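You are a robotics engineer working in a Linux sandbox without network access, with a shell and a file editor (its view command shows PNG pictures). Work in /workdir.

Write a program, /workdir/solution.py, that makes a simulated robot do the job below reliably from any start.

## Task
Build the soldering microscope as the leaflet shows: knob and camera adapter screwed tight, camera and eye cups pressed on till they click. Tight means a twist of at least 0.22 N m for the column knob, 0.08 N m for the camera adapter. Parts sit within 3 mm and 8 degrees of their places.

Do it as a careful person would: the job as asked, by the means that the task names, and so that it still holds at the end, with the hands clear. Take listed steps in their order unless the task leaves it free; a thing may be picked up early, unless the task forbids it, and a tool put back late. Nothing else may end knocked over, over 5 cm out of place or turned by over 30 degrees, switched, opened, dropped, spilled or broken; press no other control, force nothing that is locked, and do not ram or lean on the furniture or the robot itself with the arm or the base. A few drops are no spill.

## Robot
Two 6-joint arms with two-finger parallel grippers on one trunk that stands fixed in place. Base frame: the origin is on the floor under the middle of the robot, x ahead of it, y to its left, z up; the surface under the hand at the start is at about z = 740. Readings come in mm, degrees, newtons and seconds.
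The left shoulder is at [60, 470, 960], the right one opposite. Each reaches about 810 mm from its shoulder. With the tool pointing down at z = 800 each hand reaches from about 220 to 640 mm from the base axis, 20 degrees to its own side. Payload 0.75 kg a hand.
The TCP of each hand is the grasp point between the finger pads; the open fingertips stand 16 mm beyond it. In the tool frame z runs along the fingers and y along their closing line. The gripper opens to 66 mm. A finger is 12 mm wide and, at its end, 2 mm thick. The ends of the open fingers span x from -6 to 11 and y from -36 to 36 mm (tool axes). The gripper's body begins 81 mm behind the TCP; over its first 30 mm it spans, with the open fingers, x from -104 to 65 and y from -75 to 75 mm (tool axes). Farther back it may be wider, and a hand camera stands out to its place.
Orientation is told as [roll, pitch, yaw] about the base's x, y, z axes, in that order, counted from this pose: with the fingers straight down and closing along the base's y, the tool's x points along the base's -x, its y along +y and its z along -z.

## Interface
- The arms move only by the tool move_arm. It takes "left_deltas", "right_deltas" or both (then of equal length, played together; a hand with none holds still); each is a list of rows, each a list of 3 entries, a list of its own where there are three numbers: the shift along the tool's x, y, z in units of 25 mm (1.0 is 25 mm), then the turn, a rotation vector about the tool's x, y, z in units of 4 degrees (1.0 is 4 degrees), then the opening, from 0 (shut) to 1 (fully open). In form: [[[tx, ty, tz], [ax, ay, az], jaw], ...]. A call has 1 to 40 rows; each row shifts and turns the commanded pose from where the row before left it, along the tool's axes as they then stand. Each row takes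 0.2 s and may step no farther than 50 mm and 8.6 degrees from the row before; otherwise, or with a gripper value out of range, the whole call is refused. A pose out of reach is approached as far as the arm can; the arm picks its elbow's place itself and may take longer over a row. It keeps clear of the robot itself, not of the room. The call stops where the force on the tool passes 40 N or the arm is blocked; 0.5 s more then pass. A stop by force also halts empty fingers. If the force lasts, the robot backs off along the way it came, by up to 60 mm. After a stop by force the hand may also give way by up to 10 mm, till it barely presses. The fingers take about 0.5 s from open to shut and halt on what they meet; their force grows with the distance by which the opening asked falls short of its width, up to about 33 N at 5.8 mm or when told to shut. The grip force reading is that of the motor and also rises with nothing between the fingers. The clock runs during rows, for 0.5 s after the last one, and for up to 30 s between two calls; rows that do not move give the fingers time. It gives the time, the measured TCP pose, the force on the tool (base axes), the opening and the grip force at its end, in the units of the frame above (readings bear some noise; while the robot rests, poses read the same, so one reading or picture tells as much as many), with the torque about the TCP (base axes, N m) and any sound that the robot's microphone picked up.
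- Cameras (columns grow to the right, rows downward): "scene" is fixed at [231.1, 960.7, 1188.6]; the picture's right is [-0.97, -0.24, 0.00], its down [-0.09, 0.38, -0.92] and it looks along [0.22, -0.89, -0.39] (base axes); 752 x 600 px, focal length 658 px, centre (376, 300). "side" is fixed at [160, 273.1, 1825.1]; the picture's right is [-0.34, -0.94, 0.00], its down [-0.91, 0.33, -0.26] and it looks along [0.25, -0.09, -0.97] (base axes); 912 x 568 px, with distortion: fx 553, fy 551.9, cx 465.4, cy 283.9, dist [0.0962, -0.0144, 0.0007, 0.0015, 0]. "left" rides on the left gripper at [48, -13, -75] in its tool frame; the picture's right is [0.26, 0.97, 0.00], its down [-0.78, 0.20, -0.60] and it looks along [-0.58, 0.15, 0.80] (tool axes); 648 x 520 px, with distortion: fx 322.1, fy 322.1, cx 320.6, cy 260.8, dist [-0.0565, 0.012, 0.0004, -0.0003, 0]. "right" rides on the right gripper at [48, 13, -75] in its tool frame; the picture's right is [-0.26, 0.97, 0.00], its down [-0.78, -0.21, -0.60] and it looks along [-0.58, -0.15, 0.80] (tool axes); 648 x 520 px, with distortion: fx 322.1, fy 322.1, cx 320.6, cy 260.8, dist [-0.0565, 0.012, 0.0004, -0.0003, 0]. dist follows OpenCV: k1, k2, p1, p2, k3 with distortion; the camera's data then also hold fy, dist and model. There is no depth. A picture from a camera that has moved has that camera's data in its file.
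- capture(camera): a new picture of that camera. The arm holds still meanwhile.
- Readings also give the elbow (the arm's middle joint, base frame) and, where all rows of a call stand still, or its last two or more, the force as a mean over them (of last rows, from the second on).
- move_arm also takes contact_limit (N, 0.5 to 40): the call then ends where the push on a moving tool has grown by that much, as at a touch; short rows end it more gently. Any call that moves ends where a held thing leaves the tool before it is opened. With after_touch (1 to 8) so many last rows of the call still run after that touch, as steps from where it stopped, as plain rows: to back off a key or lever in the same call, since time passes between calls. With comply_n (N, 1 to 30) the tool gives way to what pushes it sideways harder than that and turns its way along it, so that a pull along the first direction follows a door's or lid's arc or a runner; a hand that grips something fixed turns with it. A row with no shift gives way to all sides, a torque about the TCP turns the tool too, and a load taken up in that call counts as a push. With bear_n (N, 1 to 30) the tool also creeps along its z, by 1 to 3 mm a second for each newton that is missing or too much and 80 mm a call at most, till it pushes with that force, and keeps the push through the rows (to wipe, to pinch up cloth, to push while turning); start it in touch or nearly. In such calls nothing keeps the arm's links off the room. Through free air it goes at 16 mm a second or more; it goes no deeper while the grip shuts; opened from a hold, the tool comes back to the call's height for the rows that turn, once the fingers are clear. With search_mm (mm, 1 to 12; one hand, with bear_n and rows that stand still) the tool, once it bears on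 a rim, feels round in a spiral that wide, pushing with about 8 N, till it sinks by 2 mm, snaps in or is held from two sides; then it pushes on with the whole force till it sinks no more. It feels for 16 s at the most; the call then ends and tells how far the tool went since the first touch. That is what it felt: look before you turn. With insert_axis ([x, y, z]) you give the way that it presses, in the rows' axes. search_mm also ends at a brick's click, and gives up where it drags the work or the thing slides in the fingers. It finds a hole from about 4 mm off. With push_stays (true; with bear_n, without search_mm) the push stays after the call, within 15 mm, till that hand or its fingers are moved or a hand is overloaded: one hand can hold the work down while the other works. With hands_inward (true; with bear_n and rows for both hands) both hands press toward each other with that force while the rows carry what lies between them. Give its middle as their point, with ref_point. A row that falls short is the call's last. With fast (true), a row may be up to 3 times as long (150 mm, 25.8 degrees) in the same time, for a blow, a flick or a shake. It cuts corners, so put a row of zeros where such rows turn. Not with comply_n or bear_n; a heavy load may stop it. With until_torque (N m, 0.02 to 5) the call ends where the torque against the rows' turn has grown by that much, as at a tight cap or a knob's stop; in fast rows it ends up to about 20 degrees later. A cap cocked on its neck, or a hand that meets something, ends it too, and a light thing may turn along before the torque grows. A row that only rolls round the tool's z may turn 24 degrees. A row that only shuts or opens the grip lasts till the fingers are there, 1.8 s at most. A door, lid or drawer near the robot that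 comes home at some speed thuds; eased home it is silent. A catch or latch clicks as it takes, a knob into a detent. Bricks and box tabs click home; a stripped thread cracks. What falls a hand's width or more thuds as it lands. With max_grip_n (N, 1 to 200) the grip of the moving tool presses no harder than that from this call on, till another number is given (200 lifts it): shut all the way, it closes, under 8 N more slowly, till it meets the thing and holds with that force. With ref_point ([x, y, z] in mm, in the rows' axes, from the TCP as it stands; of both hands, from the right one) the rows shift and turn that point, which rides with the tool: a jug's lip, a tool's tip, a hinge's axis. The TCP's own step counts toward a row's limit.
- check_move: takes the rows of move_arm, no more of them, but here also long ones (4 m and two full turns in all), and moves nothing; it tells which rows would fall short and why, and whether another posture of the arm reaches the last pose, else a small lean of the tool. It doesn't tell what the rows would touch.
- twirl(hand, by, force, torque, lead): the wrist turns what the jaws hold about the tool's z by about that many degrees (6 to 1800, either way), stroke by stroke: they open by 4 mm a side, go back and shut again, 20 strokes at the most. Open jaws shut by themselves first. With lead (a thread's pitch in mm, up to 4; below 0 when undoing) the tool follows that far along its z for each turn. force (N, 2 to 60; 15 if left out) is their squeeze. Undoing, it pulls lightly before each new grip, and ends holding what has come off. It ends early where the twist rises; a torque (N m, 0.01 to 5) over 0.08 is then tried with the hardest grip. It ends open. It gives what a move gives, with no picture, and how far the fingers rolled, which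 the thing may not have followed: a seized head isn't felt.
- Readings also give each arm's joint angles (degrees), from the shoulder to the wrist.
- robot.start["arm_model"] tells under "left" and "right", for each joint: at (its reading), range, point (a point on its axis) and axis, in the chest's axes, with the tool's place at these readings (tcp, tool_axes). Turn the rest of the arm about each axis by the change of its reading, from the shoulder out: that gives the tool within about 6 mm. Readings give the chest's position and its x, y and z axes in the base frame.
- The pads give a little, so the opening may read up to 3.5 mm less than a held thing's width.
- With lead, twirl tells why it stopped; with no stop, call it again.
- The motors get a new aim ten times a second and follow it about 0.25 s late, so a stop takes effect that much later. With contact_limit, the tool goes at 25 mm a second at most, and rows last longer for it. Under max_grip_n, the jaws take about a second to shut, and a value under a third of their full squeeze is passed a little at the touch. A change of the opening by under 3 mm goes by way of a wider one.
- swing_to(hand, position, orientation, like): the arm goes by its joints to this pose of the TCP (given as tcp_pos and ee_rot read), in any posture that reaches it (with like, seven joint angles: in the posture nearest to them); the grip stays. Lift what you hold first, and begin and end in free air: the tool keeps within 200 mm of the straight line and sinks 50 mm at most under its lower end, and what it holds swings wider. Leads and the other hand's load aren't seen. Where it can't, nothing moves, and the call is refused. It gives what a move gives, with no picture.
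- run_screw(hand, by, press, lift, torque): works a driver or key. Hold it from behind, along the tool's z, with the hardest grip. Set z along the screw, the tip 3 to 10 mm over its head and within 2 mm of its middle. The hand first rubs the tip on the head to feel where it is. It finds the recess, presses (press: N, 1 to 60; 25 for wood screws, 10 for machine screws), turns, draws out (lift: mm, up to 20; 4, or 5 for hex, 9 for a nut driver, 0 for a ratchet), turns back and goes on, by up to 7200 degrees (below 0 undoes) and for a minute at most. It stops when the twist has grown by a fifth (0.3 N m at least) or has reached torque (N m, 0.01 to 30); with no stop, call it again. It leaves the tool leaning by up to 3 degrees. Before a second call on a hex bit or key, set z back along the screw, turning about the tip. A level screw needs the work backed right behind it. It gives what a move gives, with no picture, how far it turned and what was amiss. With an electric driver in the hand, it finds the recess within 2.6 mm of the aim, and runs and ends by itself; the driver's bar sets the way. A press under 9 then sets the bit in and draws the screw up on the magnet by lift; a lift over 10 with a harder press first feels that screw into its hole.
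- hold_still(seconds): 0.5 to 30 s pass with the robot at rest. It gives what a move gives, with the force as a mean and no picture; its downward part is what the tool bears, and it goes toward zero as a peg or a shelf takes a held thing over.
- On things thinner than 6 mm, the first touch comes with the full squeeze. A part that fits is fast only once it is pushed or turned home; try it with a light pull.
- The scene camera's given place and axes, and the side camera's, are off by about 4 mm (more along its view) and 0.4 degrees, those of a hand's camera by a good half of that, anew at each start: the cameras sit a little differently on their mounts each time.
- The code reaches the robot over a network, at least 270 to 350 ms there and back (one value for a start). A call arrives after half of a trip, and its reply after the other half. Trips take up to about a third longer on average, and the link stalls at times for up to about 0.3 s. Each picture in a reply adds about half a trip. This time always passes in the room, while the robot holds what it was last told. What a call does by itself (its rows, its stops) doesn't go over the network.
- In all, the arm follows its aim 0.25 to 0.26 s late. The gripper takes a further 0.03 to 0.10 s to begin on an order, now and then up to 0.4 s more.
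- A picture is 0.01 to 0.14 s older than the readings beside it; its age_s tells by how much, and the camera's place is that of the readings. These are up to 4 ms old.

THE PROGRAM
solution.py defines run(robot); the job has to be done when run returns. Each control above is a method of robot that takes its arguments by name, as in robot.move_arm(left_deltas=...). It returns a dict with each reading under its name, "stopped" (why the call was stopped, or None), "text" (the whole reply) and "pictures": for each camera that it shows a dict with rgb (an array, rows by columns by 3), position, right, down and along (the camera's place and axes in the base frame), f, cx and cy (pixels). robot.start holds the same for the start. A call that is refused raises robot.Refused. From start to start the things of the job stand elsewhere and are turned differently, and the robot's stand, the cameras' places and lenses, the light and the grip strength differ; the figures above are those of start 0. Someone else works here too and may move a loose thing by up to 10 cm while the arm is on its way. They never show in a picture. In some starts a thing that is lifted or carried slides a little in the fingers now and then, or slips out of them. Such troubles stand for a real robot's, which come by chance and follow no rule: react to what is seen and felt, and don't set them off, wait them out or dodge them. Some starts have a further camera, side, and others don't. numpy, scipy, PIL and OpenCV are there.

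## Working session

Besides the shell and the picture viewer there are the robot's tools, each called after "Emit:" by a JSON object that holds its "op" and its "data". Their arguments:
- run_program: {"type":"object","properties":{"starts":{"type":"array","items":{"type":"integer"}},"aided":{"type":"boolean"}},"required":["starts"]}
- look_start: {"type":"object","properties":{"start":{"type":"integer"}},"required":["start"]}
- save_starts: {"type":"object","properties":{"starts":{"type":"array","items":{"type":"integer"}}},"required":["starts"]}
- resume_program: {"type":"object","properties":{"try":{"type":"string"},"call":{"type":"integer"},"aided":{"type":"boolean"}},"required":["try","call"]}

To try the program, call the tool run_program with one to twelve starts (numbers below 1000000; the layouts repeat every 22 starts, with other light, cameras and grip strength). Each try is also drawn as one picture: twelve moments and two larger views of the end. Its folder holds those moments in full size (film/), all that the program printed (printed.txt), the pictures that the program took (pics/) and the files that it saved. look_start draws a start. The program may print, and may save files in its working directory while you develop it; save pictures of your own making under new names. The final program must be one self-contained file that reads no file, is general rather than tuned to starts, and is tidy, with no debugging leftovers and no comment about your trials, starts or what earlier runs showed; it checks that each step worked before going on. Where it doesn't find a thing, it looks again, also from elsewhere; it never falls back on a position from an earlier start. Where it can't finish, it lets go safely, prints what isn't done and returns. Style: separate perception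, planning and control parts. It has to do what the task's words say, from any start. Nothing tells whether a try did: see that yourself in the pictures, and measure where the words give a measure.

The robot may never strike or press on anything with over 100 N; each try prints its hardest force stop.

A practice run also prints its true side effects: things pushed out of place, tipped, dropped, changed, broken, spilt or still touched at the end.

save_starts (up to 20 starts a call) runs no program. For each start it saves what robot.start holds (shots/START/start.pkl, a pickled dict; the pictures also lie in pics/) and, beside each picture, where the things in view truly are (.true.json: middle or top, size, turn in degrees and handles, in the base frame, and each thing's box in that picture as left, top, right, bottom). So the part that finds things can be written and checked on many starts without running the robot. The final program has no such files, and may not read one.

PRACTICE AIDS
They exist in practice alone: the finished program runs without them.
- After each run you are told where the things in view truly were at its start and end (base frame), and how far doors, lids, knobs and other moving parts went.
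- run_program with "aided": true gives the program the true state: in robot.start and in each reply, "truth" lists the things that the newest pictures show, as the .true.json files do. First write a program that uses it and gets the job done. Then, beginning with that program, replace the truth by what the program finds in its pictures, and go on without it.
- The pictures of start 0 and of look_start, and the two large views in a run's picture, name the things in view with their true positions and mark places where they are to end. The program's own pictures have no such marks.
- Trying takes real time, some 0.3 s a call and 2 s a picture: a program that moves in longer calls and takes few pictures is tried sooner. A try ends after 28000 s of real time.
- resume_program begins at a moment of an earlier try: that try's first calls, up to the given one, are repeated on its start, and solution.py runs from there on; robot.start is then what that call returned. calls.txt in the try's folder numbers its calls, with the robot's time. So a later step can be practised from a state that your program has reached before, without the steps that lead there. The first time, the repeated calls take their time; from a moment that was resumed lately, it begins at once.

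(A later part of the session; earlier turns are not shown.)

```bash
cd /workdir && cat src/h_scene.py src/i_handling.py
```

```text
# ======================================================================================
# Control: taking the arms round the room, and looking
# ======================================================================================


class Workshop:
    """The two arms and what they know of the table."""

    def __init__(self, robot):
        self.robot, self.world = robot, World()
        self.arms = {hand: Arm(robot, hand) for hand in HANDS}
        for hand, arm in self.arms.items():
            arm.partner = self.arms[OTHER[hand]]

    def space(self, arm, alone=False):
        """The room as an arm meets it now, or would without the other."""
        load = None if arm.held is None else apply(arm.hold.place, arm.held.kind.skin)
        field = self.world.field([arm.held], [] if alone else [arm.partner.solid])
        return Space(arm.calibration, field, max(arm.opening, arm.jaw * FULL_OPENING), load)

    def try_to_go(self, arm, postures, space=None):
        """Takes an arm to the first of some joint postures to which it has a free route; tells whether it had."""
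        space = space or self.space(arm)
        routes = (space.route(arm.q, q) for q in itertools.islice((q for q in postures if q is not None), 4))
        route = next(filter(None, routes), None)
        if route is not None:
            arm.travel(*route)
            if arm.stopped:
                raise Setback(f"the {arm.hand} arm was stopped on its way: {arm.stopped}")
        return route is not None

    def go(self, arm, tools):
        """Takes the tool to the first of some poses that leaves it room, or else to the roomiest."""
        space = self.space(arm)
        postures = [q for q in map(arm.calibration.joints, tools) if q is not None]
        if not self.try_to_go(arm, sorted(postures, key=lambda q: -min(space.gap(q), 17.0)), space):
            raise Setback(f"the {arm.hand} arm finds no free way")

    def face(self, arm, point, distances, direction, near=None, unhidden=True):
        """Points a hand's camera at a point; tells whether that could be done."""
        space = self.space(arm)
        obstacles = Solid.union([self.world.obstacles([arm.held, arm.partner.held]), arm.partner.solid]) if unhidden else None
        return self.try_to_go(arm, space.lookouts(point, distances, direction, arm.q if near is None else near, obstacles), space)

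    def park(self, arm):
        """Takes an arm out of the way, if it has a free route."""
        return np.abs(arm.q - PARKED).max() < 6 or self.try_to_go(arm, [PARKED])

    def take_arm(self, hand):
        """The arm of that side, with the other one out of its way."""
        arm = self.arms[hand]
        if not (self.park(arm.partner) or (self.park(arm) and self.park(arm.partner))):
            raise Setback(f"the {arm.partner.hand} arm finds no way out")
        return arm

    def shot(self, arm):
        """A picture from a hand's camera, with what both arms hide in it."""
        view, other = arm.picture(), arm.partner
        camera = inverse(arm.tool @ arm.calibration.mount)
        view.blockers = finger_blockers(camera @ arm.tool, arm.opening) + finger_blockers(camera @ other.tool, other.opening)
        view.blockers += other.solid.subset(np.s_[2:]).placed(camera).bounding_planes()
        return arm, view, arm.q

    def look(self, arm, things=(), helper=None, earlier=(), shaken=False):
        """Takes pictures, and fits the hands' cameras, what the first holds, the assembly and the given things to them."""
        seated = sorted(self.world.seated(), key=lambda t: t.solid.distance(arm.tool[None, :3, 3], 999)[0])
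        shots = [self.shot(a) for a in (arm, helper) if a is not None]
        return self.interpret(shots, list(dict.fromkeys([*things, *seated[:4]])), earlier, shaken)

    def interpret(self, shots, things=(), earlier=(), shaken=False):
        """Fits cameras and things to new shots and earlier views, and learns from that where the arms truly are."""
        world, (holder, first, posture), marks = self.world, shots[0], [self.world.mat, self.world.stand, *things]
        world.steady(shaken)
        changes = [arm.calibration.place(view, q) for arm, view, q in shots]
        views, hold = [view for _, view, _ in shots] + list(earlier), holder.hold
        before = {mover: mover.pose for mover in [world.stand, *world.seated(), *things, *views]}

        def run_fit():
            for mover, where in before.items():
                mover.pose = where
            if hold is not None:
                hold.ready(first.pose @ inverse(holder.calibration.mount))
            return Fit(views, marks + [holder.held] * (hold is not None), world, holder.held).run()

        fit = run_fit()
        if hold is not None:
            if hold.has_slipped(fit, holder.calibration.mount):
                fit = run_fit()
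            hold.take_in(fit, holder.calibration.mount)
        placed = False
        for (arm, view, _), change in reversed(list(zip(shots, changes))):
            found, expected = fit.tally(marks, [view])
            placed = found > max(25, 0.5 * expected) or (placed and fit.support(holder.held, views[1:]) > 0.5)
            if placed:
                arm.calibration.learn(change, twist_between(before[view], view.pose), view.cov, fit.cov_of(view))
                view.cov = fit.cov_of(view)
            else:
                view.pose = before[view]
        for thing in [world.stand, *things]:
            if fit.support(thing) < 0.5:
                thing.move_to((thing.bearer.pose @ inverse(before[thing.bearer]) if thing.seated else pose()) @ before[thing])
        if hold is not None:
            holder.held.pose = holder.calibration.tool(posture) @ hold.place
        return fit

    def watch(self, holder, point):
        """Brings the other hand's camera to where it sees a point from aside of the holder's line of sight."""
        helper, across = holder.partner, unit(holder.tool[:3, 1] * [1, 1, 0])
        natural = unit((point - shoulder(helper.hand)) * [1, 1, 0])
        direction = unit(across * np.sign(across @ natural) + natural) - 0.4 * UP
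        return helper if self.face(helper, point, (150, 190, 250, 320), direction) else None

    def locate_stand(self):
        """Finds the mat with the stand on it; its pose then anchors everything else."""
        pictures = {name: picture for name, picture in self.robot.start["pictures"].items() if name not in HANDS}
        for _ in range(3):
            views = [View(picture) for picture in pictures.values()]
            where = find_mat(views)
            if where is not None:
                both = Thing(MAT_WITH_STAND, where, spread((8, 8, 0), (0, 0, 1.5)))
                Fit(views, [both], self.world).run()
                self.world.mat.pose = self.world.stand.pose = both.pose
                return
            pictures = {name: self.robot.capture(camera=name)["pictures"][name] for name in pictures}
        raise Setback("the mat is not in sight")

    def sweep(self, arm, spots, turn=0.0):
        """Shots from above of some points of the bench, each from its distance and from a side of its own."""
        shots = []
        for index, (point, distance) in enumerate(spots):
            direction = unit(point - shoulder(arm.hand)) * [0.5, 0.5, 0] + rot_z(140 * index + turn) @ [0.25, 0, -1]
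            if self.face(arm, point, (distance, distance + 70), direction, unhidden=False):
                shots.append(self.shot(arm))
        return shots

    def survey(self, turn=0.0):
        """Looks over the whole table with both hands; returns the views."""
        views = []
        for hand in HANDS:
            arm, side = self.take_arm(hand), SIDE[hand]
            spots = [((0, 40 * side), 360), ((-50, 0), 330)]
            for row, y in enumerate((80, 200, 320, 450)):
                spots += [((x, y * side), 265 + x / 8) for x in (-140, 20, 180)[::1 - 2 * (row % 2)]]
            shots = self.sweep(arm, [(apply(self.world.mat.pose, (*spot, 15)), distance) for spot, distance in spots], turn)
            if not arm.calibration.is_mounted:
                arm.calibration.mount = fit_mount(hand, [(view, arm.opening) for _, view, _ in shots[::3]])
                arm.calibration.is_mounted = True
                for _, view, _ in shots:
                    view.blockers = finger_blockers(inverse(arm.calibration.mount), arm.opening)
            views += [self.interpret([shot]).views[0] for shot in shots]
        return views

    def take_stock(self):
        """Finds all that is on the table, with the arms kept well above it meanwhile."""
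        world = self.world
        self.locate_stand()
        behind = apply(world.stand.pose, (COLUMN_X + 90, 0, 0))[0]
        world.clutter = [Solid.of(box((190, 1300), (-1200, 1200), (TABLE_Z, TABLE_Z + 85), WOOD)
                                  + box((behind, 1300), (-1200, 1200), (TABLE_Z, TABLE_Z + 280), WOOD))]
        world.map_fixtures()
        views = self.survey()
        world.clutter = []
        finder = Finder(views, world)
        finder.find_leaflet()
        finder.find_cloths()
        for thing, guess in finder.find(world.parts).items():
            if guess.lift:
                world.clutter.append(Solid.of(tube(16, -guess.lift, -0.5, WOOD, at=thing.pose[:3, 3])))
        world.map_fixtures()

    def review(self):
        """Looks at the assembly with both hands, from either side of its front."""
        point, arms = apply(self.world.stand.pose, (30, 0, 150)), []
        for arm in self.arms.values():
            arm.jaw = 1.0
            if self.face(arm, point, (290, 340, 400), (0.8, -0.45 * SIDE[arm.hand], -0.4), unhidden=False):
                arms.append(arm)
        if not arms:
            raise Setback("no hand gets a view of the microscope")
        return self.interpret([self.shot(arm) for arm in arms], self.world.seated(), shaken=True)

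    def planner(self, thing, further=()):
        return Planner(self.world, {hand: arm.calibration for hand, arm in self.arms.items()}, thing, further=further)

    def search(self, point=None, turn=0.0):
        """Looks for the parts that have gone astray, round a point or else all over the table."""
        world = self.world
        for arm in self.arms.values():
            arm.jaw = 1.0
        if point is None:
            views = self.survey(turn)
        else:
            arm = self.take_arm(min(HANDS, key=lambda hand: norm(point - shoulder(hand))))
            spots = [(np.r_[point[:2], TABLE_Z + 20] + rot_z(turn + angle) @ (55, 0, 0), 270) for angle in (0, 90, 180, 270)]
            views = [self.interpret([shot]).views[0] for shot in self.sweep(arm, spots, turn)]
        if views:
            for thing in world.loose():
                world.loosen(thing)
                nearest = sorted(views, key=lambda view: norm(view.eye - thing.middle))[:4]
                where, fit = thing.pose, Fit(nearest, [thing], world).run(rough=False)
                if fit.support(thing) < 0.6:
                    thing.pose = None if fit.misses(thing) else where
            Finder(views, world).find([t for t in world.parts if t.pose is None])
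# ======================================================================================
# Control: taking hold of parts and putting them down
# ======================================================================================


class Handler:
    """Picks, carries and pushes parts; it knows each hand's latest move, and where a part went astray."""

    def __init__(self, shop):
        self.shop, self.world = shop, shop.world
        self.moves, self.astray = {}, None

    def lose(self, thing, why):
        self.astray, thing.pose, thing.is_caught = thing.middle, None, False
        return Setback(f"the {thing.kind.name} {why}")

    def is_empty(self, arm):
        return arm.opening < self.moves[arm.hand].width - 6

    def inspect(self, arm, thing, earlier=()):
        """Looks at a loose part and at those round it, and notes which are no longer there."""
        others = [t for t in self.world.loose() if t is not thing]
        others = sorted(others, key=lambda t: norm(t.middle - thing.middle))[:0 if earlier else 3]
        for loose in (thing, *others):
            self.world.loosen(loose, 2.0 if loose is thing else 0.7)
        fit = self.shop.look(arm, [thing, *others], earlier=earlier)
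        note("inspect", thing, fit, *[f"{t.kind.name} {fit.tally([t])}" for t in others])
        for loose in (thing, *others):
            if fit.misses(loose, fit.views[:1], 0.45 if loose is thing else 0.25):
                raise self.lose(loose, "is not where it was")
        return fit.views[0]

    def close_on(self, arm, move, look):
        """Brings the fingers round a part, with a look on the way, and shuts them; returns its pose in the tool frame."""
        thing, self.moves[arm.hand], arm.jaw = move.thing, move, move.opening / FULL_OPENING

        def tool(back):
            return shifted(thing.pose @ move.grip @ pose(-back * UP), -1.5 * (thing.kind is WASHER) * UP)

        self.shop.go(arm, [tool(back) for back in (45, 60, 80)])
        if norm(arm.tool[:3, 3] - tool(0)[:3, 3]) > 54:
            arm.glide(tool(45), 10.0)
        run_up = RunUp(arm, tool(10), -tool(0)[:3, 2])
        run_up.to(tool(28))
        arm.learn(tool(28), 0.9)
        look()
        for _ in range(3):
            run_up.to(tool(0))
            miss = twist_between(tool(0), arm.tool)[:3]
            note("in", miss, arm.stopped or "")
            if norm(miss) < 1.6 or arm.stopped:
                break
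            arm.learn(tool(0), 0.7)
        if norm(miss) > 3.5:
            raise Setback(f"the fingers do not get round the {thing.kind.name}")
        place = inverse(arm.tool) @ thing.pose
        arm.set_jaw(0, 5)
        note("shut", move.width, arm.opening)
        if not -4.5 < arm.opening - move.width < 2.5:
            raise Setback(f"the fingers have not closed on the {thing.kind.name}")
        return shifted(place, [0, -apply(place, move.grip[:3, 3])[1], 0])

    def pick(self, move):
        """Takes a part up; returns the arm, or None if the part lies otherwise than was thought."""
        thing, planned, tool = move.thing, move.thing.pose, move.thing.pose @ move.grip
        arm = self.shop.take_arm(move.hand)
        arm.jaw = move.opening / FULL_OPENING
        sight, side = (tool @ arm.calibration.mount)[:3, 2], tool[:3, 1]
        slant = sight * [0.7, 0.7, 1] + side * math.copysign(0.6, side @ (thing.middle - shoulder(arm.hand))) - 0.2 * UP
        near = arm.calibration.joints(tool @ pose(-30 * UP))
        self.shop.face(arm, thing.middle, np.add((150, 200, 280), thing.kind.radius), slant, near)
        far = self.inspect(arm, thing)
        if thing.kind.difference(planned, thing.pose) > 6:
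            return None
        arm.hold = Hold(thing, self.close_on(arm, move, lambda: self.inspect(arm, thing, [far])), move.contact)
        arm.glide(shifted(arm.tool, move.lift))
        self.look(arm)
        note("held", thing, FIT, twist_between(arm.hold.rest, arm.hold.place))
        return arm

    def look(self, arm, helper=None, shaken=False):
        """Looks at a held part, and makes sure that it is still there."""
        self.shop.look(arm, (), helper, shaken=shaken)
        if self.is_empty(arm):
            raise Setback(f"the {arm.held.kind.name} has slipped from the fingers")

    def let_go(self, arm):
        arm.relax()
        arm.hold = None
        arm.set_jaw(self.moves[arm.hand].opening if arm.hand in self.moves else arm.opening, 4)
        arm.glide(arm.tool @ pose(-38 * UP), 10.0)

    def set_down(self, arm, goal):
        thing = arm.held

        def tool(rise):
            return shifted(goal, rise * UP) @ inverse(arm.hold.place)

        self.shop.go(arm, [tool(rise) for rise in (30, 50, 80)])
        self.look(arm)
        arm.glide(tool(-1.0), 7.0)
        for _ in range(2):
            if thing.pose[2, 3] > goal[2, 3] + 1.5:
                arm.glide(tool(-2.0), 3.0)
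        note("down", twist_between(tool(0), arm.tool), arm.force)
        self.let_go(arm)
        self.inspect(arm, thing)

    def steady(self, arm, thing, choices):
        """A hand takes hold of a seated part, clear of the first set of solids that allows it; tells whether it could."""
        move = next(filter(None, (self.shop.planner(thing, solids).in_place([arm.hand]) for solids in choices)), None)
        if move is not None:
            note("steady", move.width, (thing.pose @ move.grip)[:3, 2], move.grip[:3, 3])
            self.close_on(arm, move, lambda: self.shop.look(arm, [thing]))
        return move is not None

    def straighten(self, step):
        """Turns a seated part that has swung aside back to its place, with the tips of shut fingers."""
        thing, move = step.thing, self.shop.planner(step.thing).poke(step.swing(self.world))
        if move is None:
            raise Setback(f"the {thing.kind.name} cannot be set straight")
        arm = self.shop.take_arm(move.hand)
        self.moves[arm.hand], arm.jaw = move, 0.0

        def tool(back):
            straight = turned_about(thing.pose, apply(thing.pose, step.mouth), rot_z(step.swing(self.world)))
            return shifted(straight @ move.grip, back * move.lift)

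        def swung():
            return (thing.pose @ move.grip - tool(0))[:3, 3] @ move.lift

        self.shop.go(arm, [tool(swung() + back) for back in (22, 35)])
        run_up, aim = RunUp(arm, tool(0), move.lift), 0.0
        run_up.to(tool(swung() + 7))
        arm.learn(tool(swung() + 7), 0.8)
        for attempt in range(4):
            self.shop.look(arm, [thing], shaken=True)
            note("poke", thing, FIT, step.swing(self.world), swung(), twist_between(tool(0), arm.tool)[:3], arm.force, yaws())
            if swung() < 0.6:
                break
            aim = max(aim - 0.7 * swung() * (attempt > 0), -4.0)
            run_up.to(tool(aim))
        arm.glide(tool(swung() + 25), 8.0)
```

```bash
cd /workdir && cat src/j_fitting.py src/k_job.py
```

```text
# ======================================================================================
# Control: fitting a part to its mate
# ======================================================================================


class Mating:
    """A part on its way to the pose `goal` at its seat; its places are those of its mouth, in a frame at the mate's entrance."""

    def __init__(self, world, step, goal):
        self.world, self.step, self.thing = world, step, step.thing
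        self.mouth = inverse(goal) @ step.goal(world) @ pose(step.mouth)

    @property
    def gate(self):
        return self.step.goal(self.world) @ pose(self.step.mouth + self.step.travel * UP)

    @property
    def axis(self):
        return self.gate[:3, 2]

    @property
    def state(self):
        return inverse(self.gate) @ self.thing.pose @ self.mouth

    @property
    def aside(self):
        return norm(self.state[:2, 3])

    @property
    def depth(self):
        return -self.state[2, 3]

    @property
    def height(self):
        """How far the part is from its seat."""
        return self.step.travel - self.depth

    @property
    def is_home(self):
        return abs(self.height) < 2 and self.aside < 2.2 and norm(vec_of(self.state[:3, :3])) < 6

    def has_entered(self, margin=0.0):
        """Whether the mate guides the part, or else the part is so well over it that it may be let go."""
        if self.step.drop > self.step.travel:
            return (self.aside < 0.6 + margin and self.depth > -3.5) or (self.aside < 1.6 and self.depth > 0.6)
        return self.aside < 2.5 + 0.3 * self.depth and self.depth > margin + min(1.8, 0.55 * self.step.travel)

    def place(self, height, aside=(0, 0), turn=None):
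        """The part's pose with its mouth at some height over the entrance."""
        return self.gate @ pose((*aside, height), turn) @ inverse(self.mouth)


class Strokes:
    """Turns a part on its thread by arcs about the thread's axis, with a new grip for each."""

    def __init__(self, arm, mating, opening):
        self.arm, self.mating, self.opening = arm, mating, opening
        self.grip, self.turned = inverse(arm.hold.place), 0.0
        self.first, self.last = 0, 0

    def tool(self, turn):
        sunk = min(self.turned / 360 * self.mating.step.pitch + 0.4, self.mating.step.travel)
        return self.mating.place(-sunk, turn=rot_z(turn)) @ self.grip

    @property
    def at(self):
        return yaw_of(inverse(self.mating.gate) @ self.arm.tool @ inverse(self.grip) @ self.mating.mouth)

    def limit(self, space, way, most):
        """How far the hand can go round one way, in reach and with room."""
        turn, before = 0, self.arm.q
        while abs(turn) < most:
            tool = self.tool(turn + way)
            q, low = space.reach(tool), shifted(tool, -self.mating.step.travel * self.mating.axis)
            if q is None or np.abs(q - before).max() > 26 or awkwardness(q) > 2.8 or room_of(space.field, low[None], self.opening)[0] < LEAST_ROOM:
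                break
            turn, before = turn + way, q
        return turn

    def find_range(self, space):
        self.last = self.limit(space, -5, 90)
        self.first = self.limit(space, 5, 115 + self.last)

    def sweep(self, share):
        """The room that the arm takes on a share of its range."""
        tools = [self.tool(turn) for turn in np.linspace(self.first * share, self.last * share, 6)]
        return [arm_solid(self.arm.hand, self.arm.calibration.rough_joints(tool), tool, self.opening) for tool in tools]

    def arc(self, end, pace):
        """Postures on the way to a turn, at most `pace` degrees apart, and closer where the wrist swings fast."""
        turns = np.linspace(self.at, end, 25)
        postures = self.arm.calibration.rough_joints(np.array([self.tool(turn) for turn in turns]))
        length = np.r_[0, np.cumsum(np.fmax(np.abs(np.diff(turns)) / pace, np.abs(np.diff(postures, axis=0)).max(1) / 13) + 1e-9)]
        return self.arm.postures_along([self.tool(turn) for turn in np.interp(eased(length[-1]) * length[-1], length, turns)])

    def turn(self, press=0.0, pace=6.0, **options):
        """Grips the part and turns it on; returns how far."""
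        arm, start = self.arm, self.at
        arm.jaw = 0.0
        arm.push(self.arc(self.last, pace), -press * self.mating.axis, wait=1, **options)
        self.turned += start - self.at
        return start - self.at

    def go_back(self):
        arm, goal = self.arm, self.tool(self.first)
        arm.jaw = self.opening / FULL_OPENING
        arm.follow(self.arc(self.first, 7.0), wait=1)
        for _ in range(2):
            if norm(twist_between(goal, arm.tool)[:3]) > 3.5:
                note("  back", twist_between(goal, arm.tool)[:3], arm.stopped or "")
                arm.learn(goal, 0.5)
                RunUp(arm, goal, self.mating.axis).to(goal)


class Fitting(Mating):
    """One hand brings the part that it holds home, while the other watches or holds the work."""

    def __init__(self, handler, arm, step, goal):
        super().__init__(handler.world, step, goal)
        self.handler, self.shop, self.arm = handler, handler.shop, arm
        self.helper, self.run_up, self.name = None, None, step.kind.name

    def tool(self, height, aside=(0, 0)):
        return self.place(height, aside) @ inverse(self.arm.hold.place)

    def look(self, shaken=False):
        self.handler.look(self.arm, self.helper, shaken)

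    def hover(self):
        """Brings the part's mouth close over its mate, and the other hand's camera beside it."""
        self.shop.go(self.arm, [self.tool(height) for height in (30, 45)])
        self.look()
        tell(self, "above", FIT)
        self.helper = self.shop.watch(self.arm, self.gate[:3, 3] + 8 * self.axis)
        self.run_up = RunUp(self.arm, self.tool(0), self.axis)
        for height, gain in ((15, 0.9), (4, 0.7)):
            self.run_up.to(self.tool(height))
            self.arm.learn(self.tool(height), gain)
            self.look()
            tell(self, "hover", FIT)

    def enter(self):
        """Dips the part's mouth at its mate till it goes in."""
        step, random = self.step, np.random.default_rng(0)
        for attempt in range(14):
            aside = random.normal(size=2) * 0.06 * attempt * (step.drop < step.travel)
            self.run_up.to(self.tool(-min(5.0, step.travel + 1), aside))
            tell(self, "try", aside)
            if self.has_entered(0.4) or attempt % 3 == 1:
                self.look(shaken=True)
                tell(self, "look", FIT)
                if self.has_entered(0.04 * attempt * (step.drop > step.travel)):
                    return
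            self.arm.learn(self.tool(0, aside), 0.6, self.axis)
        raise Setback(f"the {self.name} does not go in")

    def slide_home(self):
        """Lowers the part along its mate in short moves, backing off where it sticks, and presses it lightly home."""
        arm, step, sticks = self.arm, self.step, 0
        while self.height > 4 and sticks < 3:
            depth = min(self.depth + 20, step.travel - 1)
            arm.press(self.tool(-depth), step=6.0)
            tell(self, "slid")
            if self.depth < depth - 5 or self.aside > 4:
                sticks += 1
                arm.press(self.tool(2 - self.depth))
                self.look(shaken=True)
                tell(self, "stuck", FIT)
            elif depth == step.travel - 1:
                break
        for _ in range(2 * (sticks < 3)):
            if self.height > step.drop + 0.3:
                arm.press(self.tool(-step.travel - 1.5), -3 * self.axis)
                tell(self, "pressed")

    def touch(self):
        """Centres the part over a mate that may hold it from the first touch on, and sets it on lightly."""
        for _ in range(4):
            self.run_up.to(self.tool(4))
            tell(self, "hop")
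            miss = self.aside
            self.arm.learn(self.tool(4), 0.6)
            if miss < 0.6:
                break
        self.look()
        tell(self, "look", FIT)
        self.run_up.to(self.tool(-1.5))
        tell(self, "touch")
        self.look(shaken=True)
        tell(self, "look", FIT, yaws())

    def snap(self):
        """Presses the part on, harder each time, till it clicks."""
        for force in (0, 4, 8, 12, 16, 20, 25, 30):
            self.arm.press(self.tool(-self.step.travel), -force * self.axis)
            tell(self, "press", force)
            if "click" in self.arm.sound:
                return
            self.look(shaken=True)
            tell(self, "look", FIT, yaws())
        raise Setback(f"the {self.name} does not click")

    def screw(self):
        """Turns the part down its thread; tells whether its twist has then stopped three strokes running.

        A bearer that would turn along is held by the other hand or else pressed on its seat.
        """
        arm, step, self.helper, self.thing.is_caught = self.arm, self.step, None, True
        strokes, press, stops = Strokes(arm, self, self.handler.moves[arm.hand].opening), 0.0, 0
        if step.on is not None:
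            strokes.find_range(self.shop.space(arm, alone=True))
            press = 14.0 * (not self.handler.steady(arm.partner, step.on.thing, map(strokes.sweep, (1.0, 0.7, 0.4, 0.0))))
        if arm.partner.jaw > 0:
            self.shop.park(arm.partner)
        strokes.find_range(self.shop.space(arm))
        note("range", strokes.first, strokes.last, press)
        if strokes.first - strokes.last < 20:
            raise Setback(f"there is no room to turn the {self.name}")
        strokes.turn(max(press, 2.0))
        tell(self, "turn")
        while stops < 3 and strokes.turned < 360 * (step.travel / step.pitch + 3):
            strokes.go_back()
            turned = strokes.turn(press, 3.0 if stops else 6.0, until_torque=step.twist + 0.08)
            tell(self, "turn", strokes.turned, turned, arm.opening, arm.torque * 100, yaws(arm))
            if self.handler.is_empty(arm):
                return False
            stops = 1 + stops * (turned < 10) if "torque" in (arm.stopped or "") else 0
        self.strokes = strokes
        return stops == 3

    def confirm(self):
        """Looks at the part that was let go, if need be from elsewhere too, and makes sure that it sits in its place."""
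        arm, step, thing = self.arm, self.step, self.thing
        for turn in (None, 40, -40):
            thing.pose, thing.cov = self.place(-step.travel), spread(1.5, 2.0)
            if turn is not None:
                sight = rot_z(turn) @ unit((thing.middle - shoulder(arm.hand)) * [1, 1, 0]) - 0.6 * UP
                self.shop.face(arm, thing.middle, np.add((130, 180, 250), thing.kind.radius), sight)
            fit = self.shop.look(arm, [thing], self.helper, shaken=True)
            tell(self, "left", FIT, yaws())
            if fit.support(thing) > 0.6 and self.is_home:
                return
        tilts = [None] + [rot_vec(rot_z(turn) @ (10, 0, 0)) for turn in (0, 90, 180, 270)]
        places = [self.place(height, turn=tilt) for height in np.linspace(-step.travel, 0, 3) for tilt in tilts]
        if best_place(thing, places, spread(2.5, 4.0), fit.views, self.world) < 0.5:
            raise self.handler.lose(thing, "is not in its place")
        tell(self, "found")
        thing.is_caught = thing.is_caught and self.depth > 1.5
        raise Setback(f"the {self.name} does not sit right")

    def finish(self, is_fast=True):
        for arm in (self.arm, self.arm.partner):
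            if arm.jaw == 0:
                self.handler.let_go(arm)
        self.confirm()
        if not is_fast:
            raise Setback(f"the {self.name} is not tight")
        self.thing.seat_on(self.step.bearer(self.world))

    def run(self):
        if not self.thing.is_caught:
            self.hover()
            if self.step.pitch or self.step.clicks:
                self.touch()
            else:
                self.enter()
                self.slide_home()
        if self.step.clicks:
            self.snap()
        self.finish(self.screw() if self.step.pitch else True)
# ======================================================================================
# The job: building step by step
# ======================================================================================


class Builder:
    """Takes the steps of the leaflet one by one, and tries again after a setback."""

    ATTEMPTS, STRAIGHT = 8, {FOCUS_ARM: 0.7, HEAD: 1.5, RING_LIGHT: 0.9}

    def __init__(self, robot):
        self.shop, self.steps = Workshop(robot), leaflet_steps()
        self.world, self.arms, self.handler = self.shop.world, self.shop.arms, Handler(self.shop)
        self.troubles, self.move = (Setback, robot.Refused, np.linalg.LinAlgError), None

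    def plan(self, step):
        """The next carry for a step: of the handiest part of its kind, or else of a part that is in the way."""
        things = [t for t in self.world.loose() if t.kind is step.kind]
        if not things:
            raise Setback(f"no {step.kind.name} has been found")
        moves = [min((self.shop.planner(thing).plan(step) for thing in things), key=lambda option: option[0])[1]]
        move = next(filter(None, itertools.chain(moves, (self.shop.planner(thing).make_way(step) for thing in things))), None)
        if move is None:
            raise self.handler.lose(things[0], "seems to lie where no hand can take it")
        return move

    def take_again(self, step):
        """Takes hold of a part that has caught on its thread; returns the arm."""
        thing, thing.pose = step.thing, step.goal(self.world)
        self.move = self.shop.planner(thing).in_place(HANDS, strokes=True)
        if self.move is None:
            raise Setback(f"no hand can turn the {thing.kind.name}")
        arm = self.shop.take_arm(self.move.hand)
        arm.hold = Hold(thing, self.handler.close_on(arm, self.move, lambda: self.shop.look(arm, shaken=True)), self.move.contact)
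        return arm

    def carry(self, step):
        """Carries a part for a step to its seat, by way of the bench if need be."""
        if step.thing is not None and step.thing.is_caught:
            return Fitting(self.handler, self.take_again(step), step, step.goal(self.world)).run()
        for _ in range(8):
            move = self.move = self.plan(step)
            note("==", move.thing.kind.name, move.hand, move.is_final, move.width, angle_between((move.goal @ move.grip)[:3, 2], -UP))
            arm = self.handler.pick(move)
            if arm is not None and move.is_final:
                step.thing = move.thing
                return Fitting(self.handler, arm, step, move.goal).run()
            if arm is not None:
                self.handler.set_down(arm, move.goal)
        raise Setback(f"the {step.kind.name} does not get to its place")

    def free_hands(self, step):
        """Gets the hands free after a setback; a part that is held and not fast goes back on the bench."""
        handler = self.handler
        for arm in sorted(self.arms.values(), key=lambda arm: arm.held is not None):
            if arm.held is not None and handler.is_empty(arm):
                handler.lose(arm.held, "has fallen")
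                arm.hold = None
            if arm.held is not None and not arm.held.is_caught:
                arm.relax()
                arm.glide(shifted(arm.tool, step.way_out(self.world, arm.held, 20.0)))
                self.shop.park(arm.partner)
                handler.look(arm)
                handler.set_down(arm, self.shop.planner(arm.held).put_away(arm.hand, arm.hold.place, handler.moves[arm.hand].opening))
            elif arm.jaw == 0 or arm.held is not None or self.shop.space(arm).gap(arm.q) < 5:
                handler.let_go(arm)

    def find_strays(self, step, attempt):
        """Looks for parts that went astray: round where they were, and then, if the step needs one, all over the table."""
        point, self.handler.astray = self.handler.astray, None
        if point is not None:
            self.shop.search(point, 45 * attempt)
            note("searched", [t.kind.name for t in self.world.parts if t.pose is None])
        if any(t.kind is step.kind and t.pose is None for t in self.world.parts):
            self.shop.search(None, 70 * (attempt + 1))
            note("surveyed", [t.kind.name for t in self.world.parts if t.pose is None])

    def do(self, step):
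        for attempt in range(self.ATTEMPTS):
            try:
                self.move = None
                if attempt:
                    self.free_hands(step)
                self.find_strays(step, attempt)
                return self.carry(step)
            except self.troubles as trouble:
                note("SETBACK", trouble)
                print(f"Trying again: {trouble}.")
                if self.move is not None and self.move.thing.pose is not None:
                    self.move.thing.shunned.append(self.move)
        raise Setback(f"the {step.kind.name} could not be fitted")

    def set_straight(self):
        """Turns back the parts that have swung on their seats during the work."""
        for _ in range(3):
            self.shop.review()
            swung = [step for kind, most in self.STRAIGHT.items() for step in self.steps
                     if step.kind is kind and abs(step.swing(self.world)) > most]
            note("review", FIT, [round(step.swing(self.world), 1) for step in self.steps if step.kind in self.STRAIGHT], yaws())
            if not swung:
                return
            for step in swung:
                try:
                    self.handler.straighten(step)
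                except self.troubles as trouble:
                    note("SETBACK", trouble)
                    print(f"Trying again: {trouble}.")
                    self.free_hands(step)

    def build(self):
        self.shop.take_stock()
        for step in self.steps:
            self.do(step)
        self.set_straight()

    def leave(self):
        """Lets go safely, takes the hands away and tells what is not done."""
        undone = [step for step in self.steps if step.thing is None or not step.thing.seated]
        actions = [functools.partial(self.free_hands, step) for step in undone[:1]]
        for action in actions + [functools.partial(self.shop.park, arm) for arm in self.arms.values()]:
            try:
                if self.world.fixtures is not None:
                    action()
            except self.troubles as trouble:
                print(f"While taking the hands away: {trouble}.")
        print(f"Not fitted: {', '.join(step.kind.name for step in undone)}." if undone else "The microscope is built.")


def run(robot):
    builder = Builder(robot)
    try:
        builder.build()
    except builder.troubles as trouble:
        print(f"Giving up: {trouble}.")
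    builder.leave()
```

```bash
cd /workdir && cat src/f_grasps.py
```

```text
# ======================================================================================
# Planning: where the parts belong, how to grip them, and which hand takes them there
# ======================================================================================


class Step:
    """One step of the leaflet: a kind of part and its seat, in the frame of the part that bears it or of the stand.

    The part meets its mate `travel` above the seat; the fingers may let go `drop` above it. A part with a thread
    of some `pitch` is tight at some `twist` (N m).
    """

    def __init__(self, kind, seat, travel, on=None, drop=0.0, pitch=0.0, twist=0.0, clicks=False):
        self.kind, self.seat, self.travel, self.on = kind, seat, travel, on
        self.drop, self.pitch, self.twist, self.clicks = drop, pitch, twist, clicks
        self.mouth, self.thing = kind.mouth, None

    def bearer(self, world):
        return world.stand if self.on is None else self.on.thing

    def goal(self, world):
        return (world.stand.pose if self.on is None else self.on.frame(world)) @ self.seat

    def swing(self, world):
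        """The turn about its mouth that would set the seated part straight."""
        return yaw_of(inverse(self.thing.pose) @ self.goal(world))

    def way_out(self, world, thing, spare):
        """The shift that takes a part off this mate, or else just up, with some room to spare."""
        seat = self.goal(world) @ pose(self.mouth)
        mouth = apply(inverse(seat), apply(thing.pose, self.mouth if thing.pose[2, 2] > 0 else 2 * thing.kind.middle))
        if norm(mouth[:2]) < 6 and -5 < mouth[2] < self.travel + 5:
            return seat[:3, 2] * (self.travel - mouth[2] + spare)
        return 2 * spare * UP

    def frame(self, world):
        """Pose of the seated part; a round one is given the turn of its seat."""
        goal, actual = self.goal(world), self.thing.pose
        if not self.kind.is_round:
            return actual
        return pose(actual[:3, 3], swing(goal[:3, 2], actual[:3, 2]) @ goal[:3, :3])


def leaflet_steps():
    def on_column(z):
        return pose((COLUMN_X, 0, z))

    sides = (-1, 1)
    light = Step(RING_LIGHT, pose((0, 0, 119.4)), 92.8)
    holder = Step(FOCUS_ARM, pose((0, 0, 165.4)), 46.8)
    zoom = Step(ZOOM, pose((0, 0, -14.2)), 31.6, holder)
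    head = Step(HEAD, pose((0, 0, 69.8)), 8.2, zoom)
    adapter = Step(ADAPTER, pose((12, 0, 31.6)), 5.2, head, pitch=1.0, twist=0.08)
    eyepieces = [Step(EYEPIECE, pose((-16.7, 33 * side, 31.6), rot_y(-30)) @ pose((0, 0, 7.8)), 21.3, head) for side in sides]
    return [Step(PLATE, pose((0, 0, 22.7)), 4.5, drop=2.5),
            *(Step(CLIP, pose((42, 34 * side, BASE_TOP)), 8) for side in sides),
            *(Step(LAMP, pose((0, 69 * side, BASE_TOP), rot_z(-90 * side)), 14) for side in sides),
            light, Step(LENS, pose((0, 0, 5.5)), 10, light), Step(SLEEVE, on_column(143.4), 68.8), holder,
            Step(WASHER, on_column(209.4), 2.8, drop=3.0), Step(KNOB, on_column(213.4), 5.3, pitch=1.25, twist=0.22),
            zoom, head, adapter, Step(CAMERA, pose((0, 0, 32.1)), 5.8, adapter, clicks=True), *eyepieces,
            *(Step(CUP, pose((0, 0, 43.8)), 5.4, eyepiece, clicks=True) for eyepiece in eyepieces)]


ALL_ROUND = range(0, 360, 15)
PAD = np.array([(x, 0, z) for x in np.arange(-8.5, 13) for z in np.arange(-3.5, 17)
                if -1.6 - 0.35 * (16.5 - z) < x < 8.4 + 0.2 * (17.5 - z)])
FINGERTIP = FINGER_SKIN[FINGER_SKIN[:, 2] > -2]
FINGER_SHANK = FINGER_SKIN[FINGER_SKIN[:, 2] <= -2]


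def patch(width, span, tips, frame=None, turns=(0,), cost=0.0, from_below=False, slack=14.0):
    """Grips across a surface that spans a range of heights along the z of a frame: (tool pose, width, opening, contact, cost).

    The fingers lean by any angle and reach down to one of the heights `tips`. They have the surface amid their
    pads or, at some cost, near their ends.
    """
    frames = [pose() if frame is None else frame]
    frames += [frames[0] @ pose(UP * sum(span), rot_x(180))] * from_below
    grips = []
    for lean, roll, tip in itertools.product(range(0, 91, 10), (0, 180), tips):
        axes = rot_y(-lean) @ TOOL_DOWN @ rot_z(roll)
        lowest = min(axes[2] @ TIP_FRONT, axes[2] @ TIP_BACK)
        heights, before = PAD @ axes[2] - lowest + tip, -99.0
        for start, shallow in ((-4, 0.0), (10, 0.8), (14, 2.0)):
            touching = PAD[(heights > span[0]) & (heights < span[1]) & (PAD[:, 2] > start)]
            if len(touching) > 8 and touching.mean(0) @ axes[0] > before + 2:
                before = touching.mean(0) @ axes[0]
                tool = pose((-before, 0, tip - lowest), axes)
                grips += [(base @ pose(rotation=rot_z(turn)) @ tool, width, min(width + slack, FULL_OPENING), touching.mean(0),
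                           cost + shallow + 6 / math.sqrt(len(touching)))
                          for base, turn in itertools.product(frames, turns)]
    return grips


def patches(kind):
    along, across = (0, 180), (90, 270)
    if kind is HEAD:
        grips = [patch(58, (9, 32), (11, 17), pose((0, y, 0)), across) for y in (-36, -18, 0, 18, 36)]
        grips += [patch(29.6, (6, 29), (10, 15), pose((-16.7, y, 31.6), rot_y(-30)), ALL_ROUND, 2.0) for y in (-33, 33)]
    elif kind is RING_LIGHT:
        grips = [patch(27.4, (1, 11.7), (2.5,), pose((x, 0, 0)), along) for x in (61, 70)]
        grips += [patch(39.6, (0, 24), (13,), pose(kind.mouth), ALL_ROUND, 0.5)]
        grips += [patch(18.1, (1, 15.4), (5, 9), pose(rot_z(turn) @ (0, 33, 0), rot_z(turn)), along, 3.0, slack=10.0)
                  for turn in (0, -20, -40, 180, 200, 220)]
    elif kind is FOCUS_ARM:
        grips = [patch(37.4, (8, 23), (14.5,), pose((63.2, 0, 21.6), rot_y(-47)), along, slack=8.0)]
    elif kind is LAMP:
        grips = [patch(25.6, (0, 15.5), (3,), None, ALL_ROUND, from_below=True),
                 patch(17.6, (16, 40), (18,), None, ALL_ROUND, 0.3, from_below=True)]
    else:
        grips = [patch(*{PLATE: (56, (0, 9), (2.5, 3.5), None, across),
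                         CLIP: (15.8, (9.7, 15.5), (8, 10.5), None, ALL_ROUND),
                         LENS: (55.6, (10.3, 19), (8, 12)),
                         SLEEVE: (35.6, (0, 22), (3, 8, 13)),
                         WASHER: (37.4, (-0.5, 4.5), (1,)),
                         KNOB: (39.6, (10, 22), (7, 11, 14)),
                         ZOOM: (57.8, (32.2, 69.6), (36, 45, 54)),
                         ADAPTER: (31.3, (0, 31.5), (7, 14, 20)),
                         CAMERA: (44, (8.5, 32), (8, 14, 19)),
                         EYEPIECE: (29.7, (22, 43.8), (21, 26, 30)),
                         CUP: (34, (0, 13), (1.5, 3, 7))}[kind], from_below=not kind.reversible)]
    return sum(grips, [])


def room_of(field, tools, opening):
    """How much of the wanted clearance the hand has in each of some poses: little at its tips, more behind."""
    body, room = np.r_[BODY_SKIN, WRIST_SKIN], np.full(len(tools), 1.0)
    stages = ((field.coarse, body[::9]), (field.fine, both_fingers(FINGERTIP, opening)),
              (field.coarse, both_fingers(FINGER_SHANK, opening)), (field.coarse, body))
    for measure, points in stages:
        alive = room > LEAST_ROOM
        room[alive] = np.minimum(room[alive], least(measure, tools[alive], points, np.minimum(5.2 - 0.16 * points[:, 2], 18)))
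    return room


LEAST_ROOM, GRIP_TWIST = 0.25, 37.0


class Grips:
    """Tool poses in a part's frame, each with the fingers' opening, the width and the place on the pads that they meet, and a cost.

    The part's weight twists a grip about its closing line by the share of `levers` that is upright.
    """

    def __init__(self, poses, openings, widths=0.0, contacts=0.0, costs=0.0, levers=0.0):
        self.poses = poses
        self.openings, self.widths, self.costs = (np.broadcast_to(values, len(poses)) for values in (openings, widths, costs))
        self.contacts, self.levers = (np.broadcast_to(values, (len(poses), 3)) for values in (contacts, levers))

    def __len__(self):
        return len(self.poses)

    def levers_of(self, point):
        """For each grip, what gives the torque about its closing line of a force at a point of the part."""
        middles = np.einsum("nij,nj->ni", self.poses[:, :3, :3], self.contacts) + self.poses[:, :3, 3]
        return np.cross(self.poses[:, :3, 1], point - middles)


@functools.cache
def grips_of(kind):
    """The ways to hold a kind of part in which the hand gets round it."""
    poses, widths, openings, contacts, costs = (np.array(column) for column in zip(*patches(kind)))
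    field = Field(kind.skin.min(0) - 24, kind.skin.max(0) + 24, 2.0).plus(kind.solid)
    keep = least(field.coarse, poses, BODY_SKIN) > 8
    for width, opening in np.unique(np.c_[widths, openings], axis=0):
        for back, gap in ((0, width + 5), *((back, opening) for back in (0, 10, 20, 32, 45))):
            chosen = keep & (widths == width)
            keep[chosen] = least(field.fine, poses[chosen], both_fingers(FINGER_SKIN, gap) - back * UP) > (2.5 if gap > width + 12 else 0.5)
    grips = Grips(poses[keep], openings[keep], widths[keep], contacts[keep], costs[keep])
    grips.levers = kind.weight / GRIP_TWIST * grips.levers_of(kind.centre)
    return grips


# Places on the parts that can swing on their seats, and the ways to push there to turn them anticlockwise.
POKES = {RING_LIGHT: [((0, 42, 8), (0, -1, 0))], FOCUS_ARM: [((0, 36.9, 9), (0, -1, 0))],
         HEAD: [((29, 36, 20), (-1, 0, 0)), ((-29, -36, 15), (1, 0, 0))]}


def pokes_at(point, way):
    """Poses of shut fingers whose foremost corner, along a way, is at a point."""
    axes = np.array([rot_z(turn) @ rot_y(-lean) @ TOOL_DOWN @ rot_z(roll)
                     for turn, lean, roll in itertools.product(range(0, 360, 20), range(20, 91, 10), range(0, 360, 45))])
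    ends = both_fingers(np.array([TIP_FRONT, TIP_BACK]) + (0, 1.4, 0), 0) @ axes.transpose(0, 2, 1)
    poses = np.array([pose(point - end[(end @ way).argmax()], turn) for end, turn in zip(ends, axes)])
    return Grips(poses, 0.0, costs=3 * (1 - axes[:, :, 2] @ way))


def likenesses(kind, where):
    """The turns, in a part's own frame, after which it looks the same; a round one's first has its y level."""
    start = math.degrees(math.atan2(where[2, 1], where[2, 0])) if kind.is_round else 0.0
    turns = [pose(rotation=rot_z(start + turn)) for turn in np.arange(0, 360, kind.period or 15)]
    flips = [pose(), pose(2 * kind.middle * UP, rot_x(180))][:1 + kind.reversible]
    return np.array([turn @ flip for flip in flips for turn in turns])


class Site:
    """A pose of a part, with the cost of each grip of each hand there, and the likeness with which it is least.

    The fingers may let go short of it by `leeway`.
    """

    def __init__(self, kind, where, cost=0.0, leeway=0 * UP):
        self.pose, self.cost, self.leeway, self.likenesses = where, cost, leeway, likenesses(kind, where)
        self.costs, self.choice = None, None


class Move:
    """One carry: a hand takes a part, with the tool at `grip` in its frame, lifts it and brings it to the pose `goal`."""

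    def __init__(self, thing, grips, source, site, choice, lift, is_final):
        taken, left = source.likenesses[source.choice[choice]], site.likenesses[site.choice[choice]]
        self.thing, self.hand, self.index, self.lift, self.is_final = thing, HANDS[choice[0]], choice[1], lift, is_final
        self.grip, self.goal = taken @ grips.poses[self.index], site.pose @ left @ inverse(taken)
        self.width, self.opening, self.contact = grips.widths[self.index], grips.openings[self.index], grips.contacts[self.index]


class Bench:
    """The free ground round the stand, on a grid in the mat's frame."""

    CELL = 8.0

    def __init__(self, world, without):
        self.mat = world.mat.pose
        x, y = np.meshgrid(np.arange(BENCH_X[0] + 6, 200, self.CELL), np.arange(-BENCH_Y + 25, BENCH_Y - 25, self.CELL), indexing="ij")
        self.spots = np.stack([x, y, ground_height(x, y)], -1)
        places = apply(self.mat, self.spots + 5 * UP)
        others = [t.solid for t in world.things() if t not in (*without, world.mat)] + world.clutter
        self.room = Solid.union(others).distance(places.reshape(-1, 3), 50.0).reshape(x.shape).astype(np.float32)
        self.room[(self.spots[..., 2] == BASE_TOP) | (cv2.morphologyEx(self.spots[..., 2], cv2.MORPH_GRADIENT, np.ones((3, 3))) > 0)] = 0
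        left, right = (np.linalg.norm((places - shoulder(hand))[..., :2], axis=-1) for hand in HANDS)
        self.zones = np.maximum(left, right) / 50, np.abs(left - 470) / 120, np.abs(right - 470) / 120
        self.middle = places.reshape(-1, 3)[self.zones[0].argmin()] + (70, 0, 0)

    def places(self, kind, axes, counts):
        """Poses of a part, turned by `axes`, on level ground: so many within reach of both hands, of the left and of the right."""
        skin = (kind.skin - kind.middle) @ axes.T
        half = math.ceil(kind.radius / self.CELL)
        footprint = np.zeros((2 * half + 1,) * 2, np.uint8)
        cv2.fillConvexPoly(footprint, cv2.convexHull(np.rint(skin[:, 1::-1] / self.CELL + half).astype(np.int32)), 1)
        room = cv2.erode(self.room, footprint, borderValue=0)
        for zone, count in zip(self.zones, counts):
            costs = np.where(room > 9, zone - room / 22, np.inf)
            for _ in range(count):
                if np.isfinite(costs.min()):
                    spot = self.spots.reshape(-1, 3)[costs.argmin()]
                    costs[np.linalg.norm(self.spots - spot, axis=-1) < 45] = np.inf
                    yield self.mat @ pose(spot - skin[:, 2].min() * UP - axes @ kind.middle, axes)


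class Planner:
    """Finds the carries that take a part to its seat, if need be by way of free places on the bench."""

    REGRASP, GOOD_ENOUGH, TOLERABLE = 3.0, 4.0, 11.0
    LIFTS = (0 * UP, 50 * UP)

    def __init__(self, world, calibrations, thing, ignored=(), further=()):
        self.world, self.calibrations, self.thing, self.kind = world, calibrations, thing, thing.kind
        self.grips, self.without = grips_of(thing.kind), [thing, *ignored]
        self.field = world.field(self.without, further)

    def bench(self):
        return Bench(self.world, self.without)

    @property
    def other_rests(self):
        """Besides upright, the rests that are most like how the part lies, and on a side rather than upside down."""
        rests = [] if self.kind.reversible else self.kind.rests[1:]
        return sorted(rests, key=lambda rest: norm(rest[2] - self.thing.pose[2, :3]) + 3 * abs(rest[2, 2]))[:2]

    def rate(self, site, rises=LIFTS, wanted=True, strokes=False):
        """Rates the grips at a site; the part also has to be in reach when shifted by each of `rises`."""
        grips, frames = self.grips, site.pose @ site.likenesses
        twists = np.abs(frames[:, 2, :3] @ grips.levers.T) * (not self.thing.seated)
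        wanted = wanted & (twists.min(0) < 1)
        tools, twists = frames[:, None] @ grips.poses[wanted], twists[:, wanted]
        openings = np.broadcast_to(grips.openings[wanted], twists.shape)
        costs = np.full((len(HANDS),) + twists.shape, np.inf)
        for index, hand in enumerate(HANDS):
            wrists = tools[..., :3, 3] - WRIST_TO_TCP * tools[..., :3, 2]
            chosen = (twists < 1) & (wrists[..., 2] > TABLE_Z + 70) & (np.linalg.norm(wrists - shoulder(hand), axis=-1) < 625)
            if chosen.any():
                poses = np.array([tools[chosen] + pose(rise) - pose() for rise in rises] + [tools[chosen] @ pose(-40 * UP)])
                postures = self.calibrations[hand].rough_joints(poses)
                twisted = (np.ptp(np.nan_to_num(postures), axis=0).max(-1) > 50) | (strokes & (np.abs(postures[0, :, 5]) > 140))
                costs[index, chosen] = awkwardness(postures).max(0) + 2 * twists[chosen] ** 2 + np.where(twisted, np.inf, 0)
        for opening in np.unique(grips.openings):
            chosen = np.isfinite(costs).any(0) & (openings == opening)
            room = room_of(self.field, tools[chosen] + pose(site.leeway) - pose(), opening)
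            costs[:, chosen] += np.where(room > LEAST_ROOM, 5 * (1 - room) ** 2, np.inf)
        if strokes:
            ahead = np.maximum.accumulate([np.roll(costs, k, 1) for k in range(8)])
            costs = np.min([ahead[k] + 14 / k - 2 for k in range(2, 8)], 0)
        site.costs, site.choice = np.full((len(HANDS), len(grips)), np.inf), np.zeros((len(HANDS), len(grips)), int)
        site.costs[:, wanted], site.choice[:, wanted] = costs.min(1) + grips.costs[wanted] / 2, costs.argmin(1)
        return site

    def source(self, lift):
        """The site where the part is; grips like those that have failed cost more."""
        source = self.rate(Site(self.kind, self.thing.pose), (0 * UP, lift))
        for failed in self.thing.shunned:
            alike = (self.grips.poses[:, :3, :3] * self.grips.poses[failed.index, :3, :3]).sum((1, 2)) - 3
            source.costs[HANDS.index(failed.hand)] += 2.5 * np.exp(6 * alike)
        return source

    def stops(self, rests, wanted=True, leeway=0.0):
        """Rated sites where the part can be set down."""
        sites = []
        for rest in rests:
            alike = self.kind.is_round and abs(rest[2, 2]) > 0.99
            for yaw in range(0, 1 if alike else int(self.kind.period or 360), 30):
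                sites += [self.rate(Site(self.kind, place, self.REGRASP + 2 * (rest[2, 2] < 0.99), leeway * UP), wanted=wanted)
                          for place in self.bench.places(self.kind, rot_z(yaw) @ rest, (7, 3, 3) if alike else (3, 1, 1))]
        return sites

    def best_carry(self, source, options, lift, target=None):
        """The least cost and its carry, given sites with the cost of each grip from there on; no carry if it is infinite."""
        cost, site, costs = min((((source.costs + costs).min(), site, costs) for site, costs in options),
                                key=lambda option: option[0], default=(np.inf, None, None))
        if np.isinf(cost):
            return cost, None
        choice = np.unravel_index((source.costs + costs).argmin(), source.costs.shape)
        return cost, Move(self.thing, self.grips, source, site, choice, lift, site is target)

    def plan(self, step):
        """The cost of the best way to the seat of a step, and its first carry."""
        seat, lift = step.goal(self.world), step.way_out(self.world, self.thing, 25.0)
        source, target = self.source(lift), Site(self.kind, seat, leeway=step.drop * seat[:3, 2])
        self.rate(target, (0 * UP, (step.travel + 25) * seat[:3, 2]), strokes=step.pitch > 0)
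        target.costs += (self.grips.levers_of(step.mouth)[:, 2] / 35) ** 2
        usable = np.isfinite(np.minimum(source.costs, target.costs)).any(0)
        options, onward, upright = [(target, target.costs)], target.costs, self.kind.rests[:1]
        for rests, wanted, rounds, enough in ((upright, usable, 1, self.GOOD_ENOUGH), (upright + self.other_rests, True, 3, self.TOLERABLE)):
            if (source.costs + onward).min() > enough and np.isfinite(source.costs.min() + target.costs.min()):
                stops = self.stops(rests, wanted)
                for _ in range(rounds):
                    options += [(site, site.costs + site.cost + (site.costs + onward).min()) for site in stops]
                    onward = np.min([costs for _, costs in options], 0)
        return self.best_carry(source, options, lift, target)

    def make_way(self, step):
        """A carry that takes a loose part out of the way, where that opens a way to the seat; else None."""
        points = np.array([self.thing.middle, self.bench.middle, step.goal(self.world)[:3, 3]])
        others = [t for t in self.world.loose() if t is not self.thing]
        others.sort(key=lambda t: t.solid.distance(points, 999).min())
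        for count in range(1, min(len(others), 8) + 1):
            if Planner(self.world, self.calibrations, self.thing, others[:count]).plan(step)[1] is not None:
                moves = (Planner(self.world, self.calibrations, t).set_aside(points) for t in others[count - 1::-1])
                return next(filter(None, moves), None)
        return None

    def set_aside(self, points):
        """A carry to a place well away from some points, best on the side of the hand that is nearer the stand."""
        source = self.source(self.LIFTS[1])
        far = np.array([[norm(self.world.stand.middle - shoulder(hand)) / 100] for hand in HANDS])
        stops = self.stops(self.kind.rests[:1] + self.other_rests[:1], np.isfinite(source.costs).any(0))
        options = [(site, site.costs + site.cost + far) for site in stops if np.linalg.norm(points - site.pose[:3, 3], axis=1).min() > 150]
        return self.best_carry(source, options, self.LIFTS[1])[1]

    def put_away(self, hand, place, opening):
        """A pose on the bench at which a hand can leave the part, which it holds at a place in its tool frame."""
        self.grips = Grips(inverse(place)[None], opening)
        sites, hand = self.stops(self.kind.rests[:1] + self.other_rests, leeway=5.0), HANDS.index(hand)
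        site = min(sites, key=lambda site: site.cost + site.costs[hand, 0], default=None)
        if site is None or np.isinf(site.costs[hand, 0]):
            raise Setback(f"there is no room to put the {self.kind.name} down")
        return site.pose @ site.likenesses[site.choice[hand, 0]]

    def in_place(self, hands, strokes=False):
        """The best grip, by one of some hands, of the part where it is seated; None if there is none."""
        site = self.rate(Site(self.kind, self.thing.pose), (0 * UP,), strokes=strokes)
        return self.best_carry(site, [(site, [[0 if hand in hands else np.inf] for hand in HANDS])], 0 * UP)[1]

    def poke(self, turn):
        """The best pose of shut fingers to turn the seated part one way, with the way back as its lift; None if there is none."""
        self.field, options = self.field.plus(self.thing.solid), []
        for point, way in np.array(POKES[self.kind]) * [1, np.sign(turn), 1]:
            self.grips, away = pokes_at(point, way), -self.thing.pose[:3, :3] @ way
            site = self.rate(Site(self.kind, self.thing.pose, leeway=4 * away), (0 * UP, 35 * away))
            options.append(self.best_carry(site, [(site, 0.0)], away))
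        return min(options, key=lambda option: option[0])[1]
```

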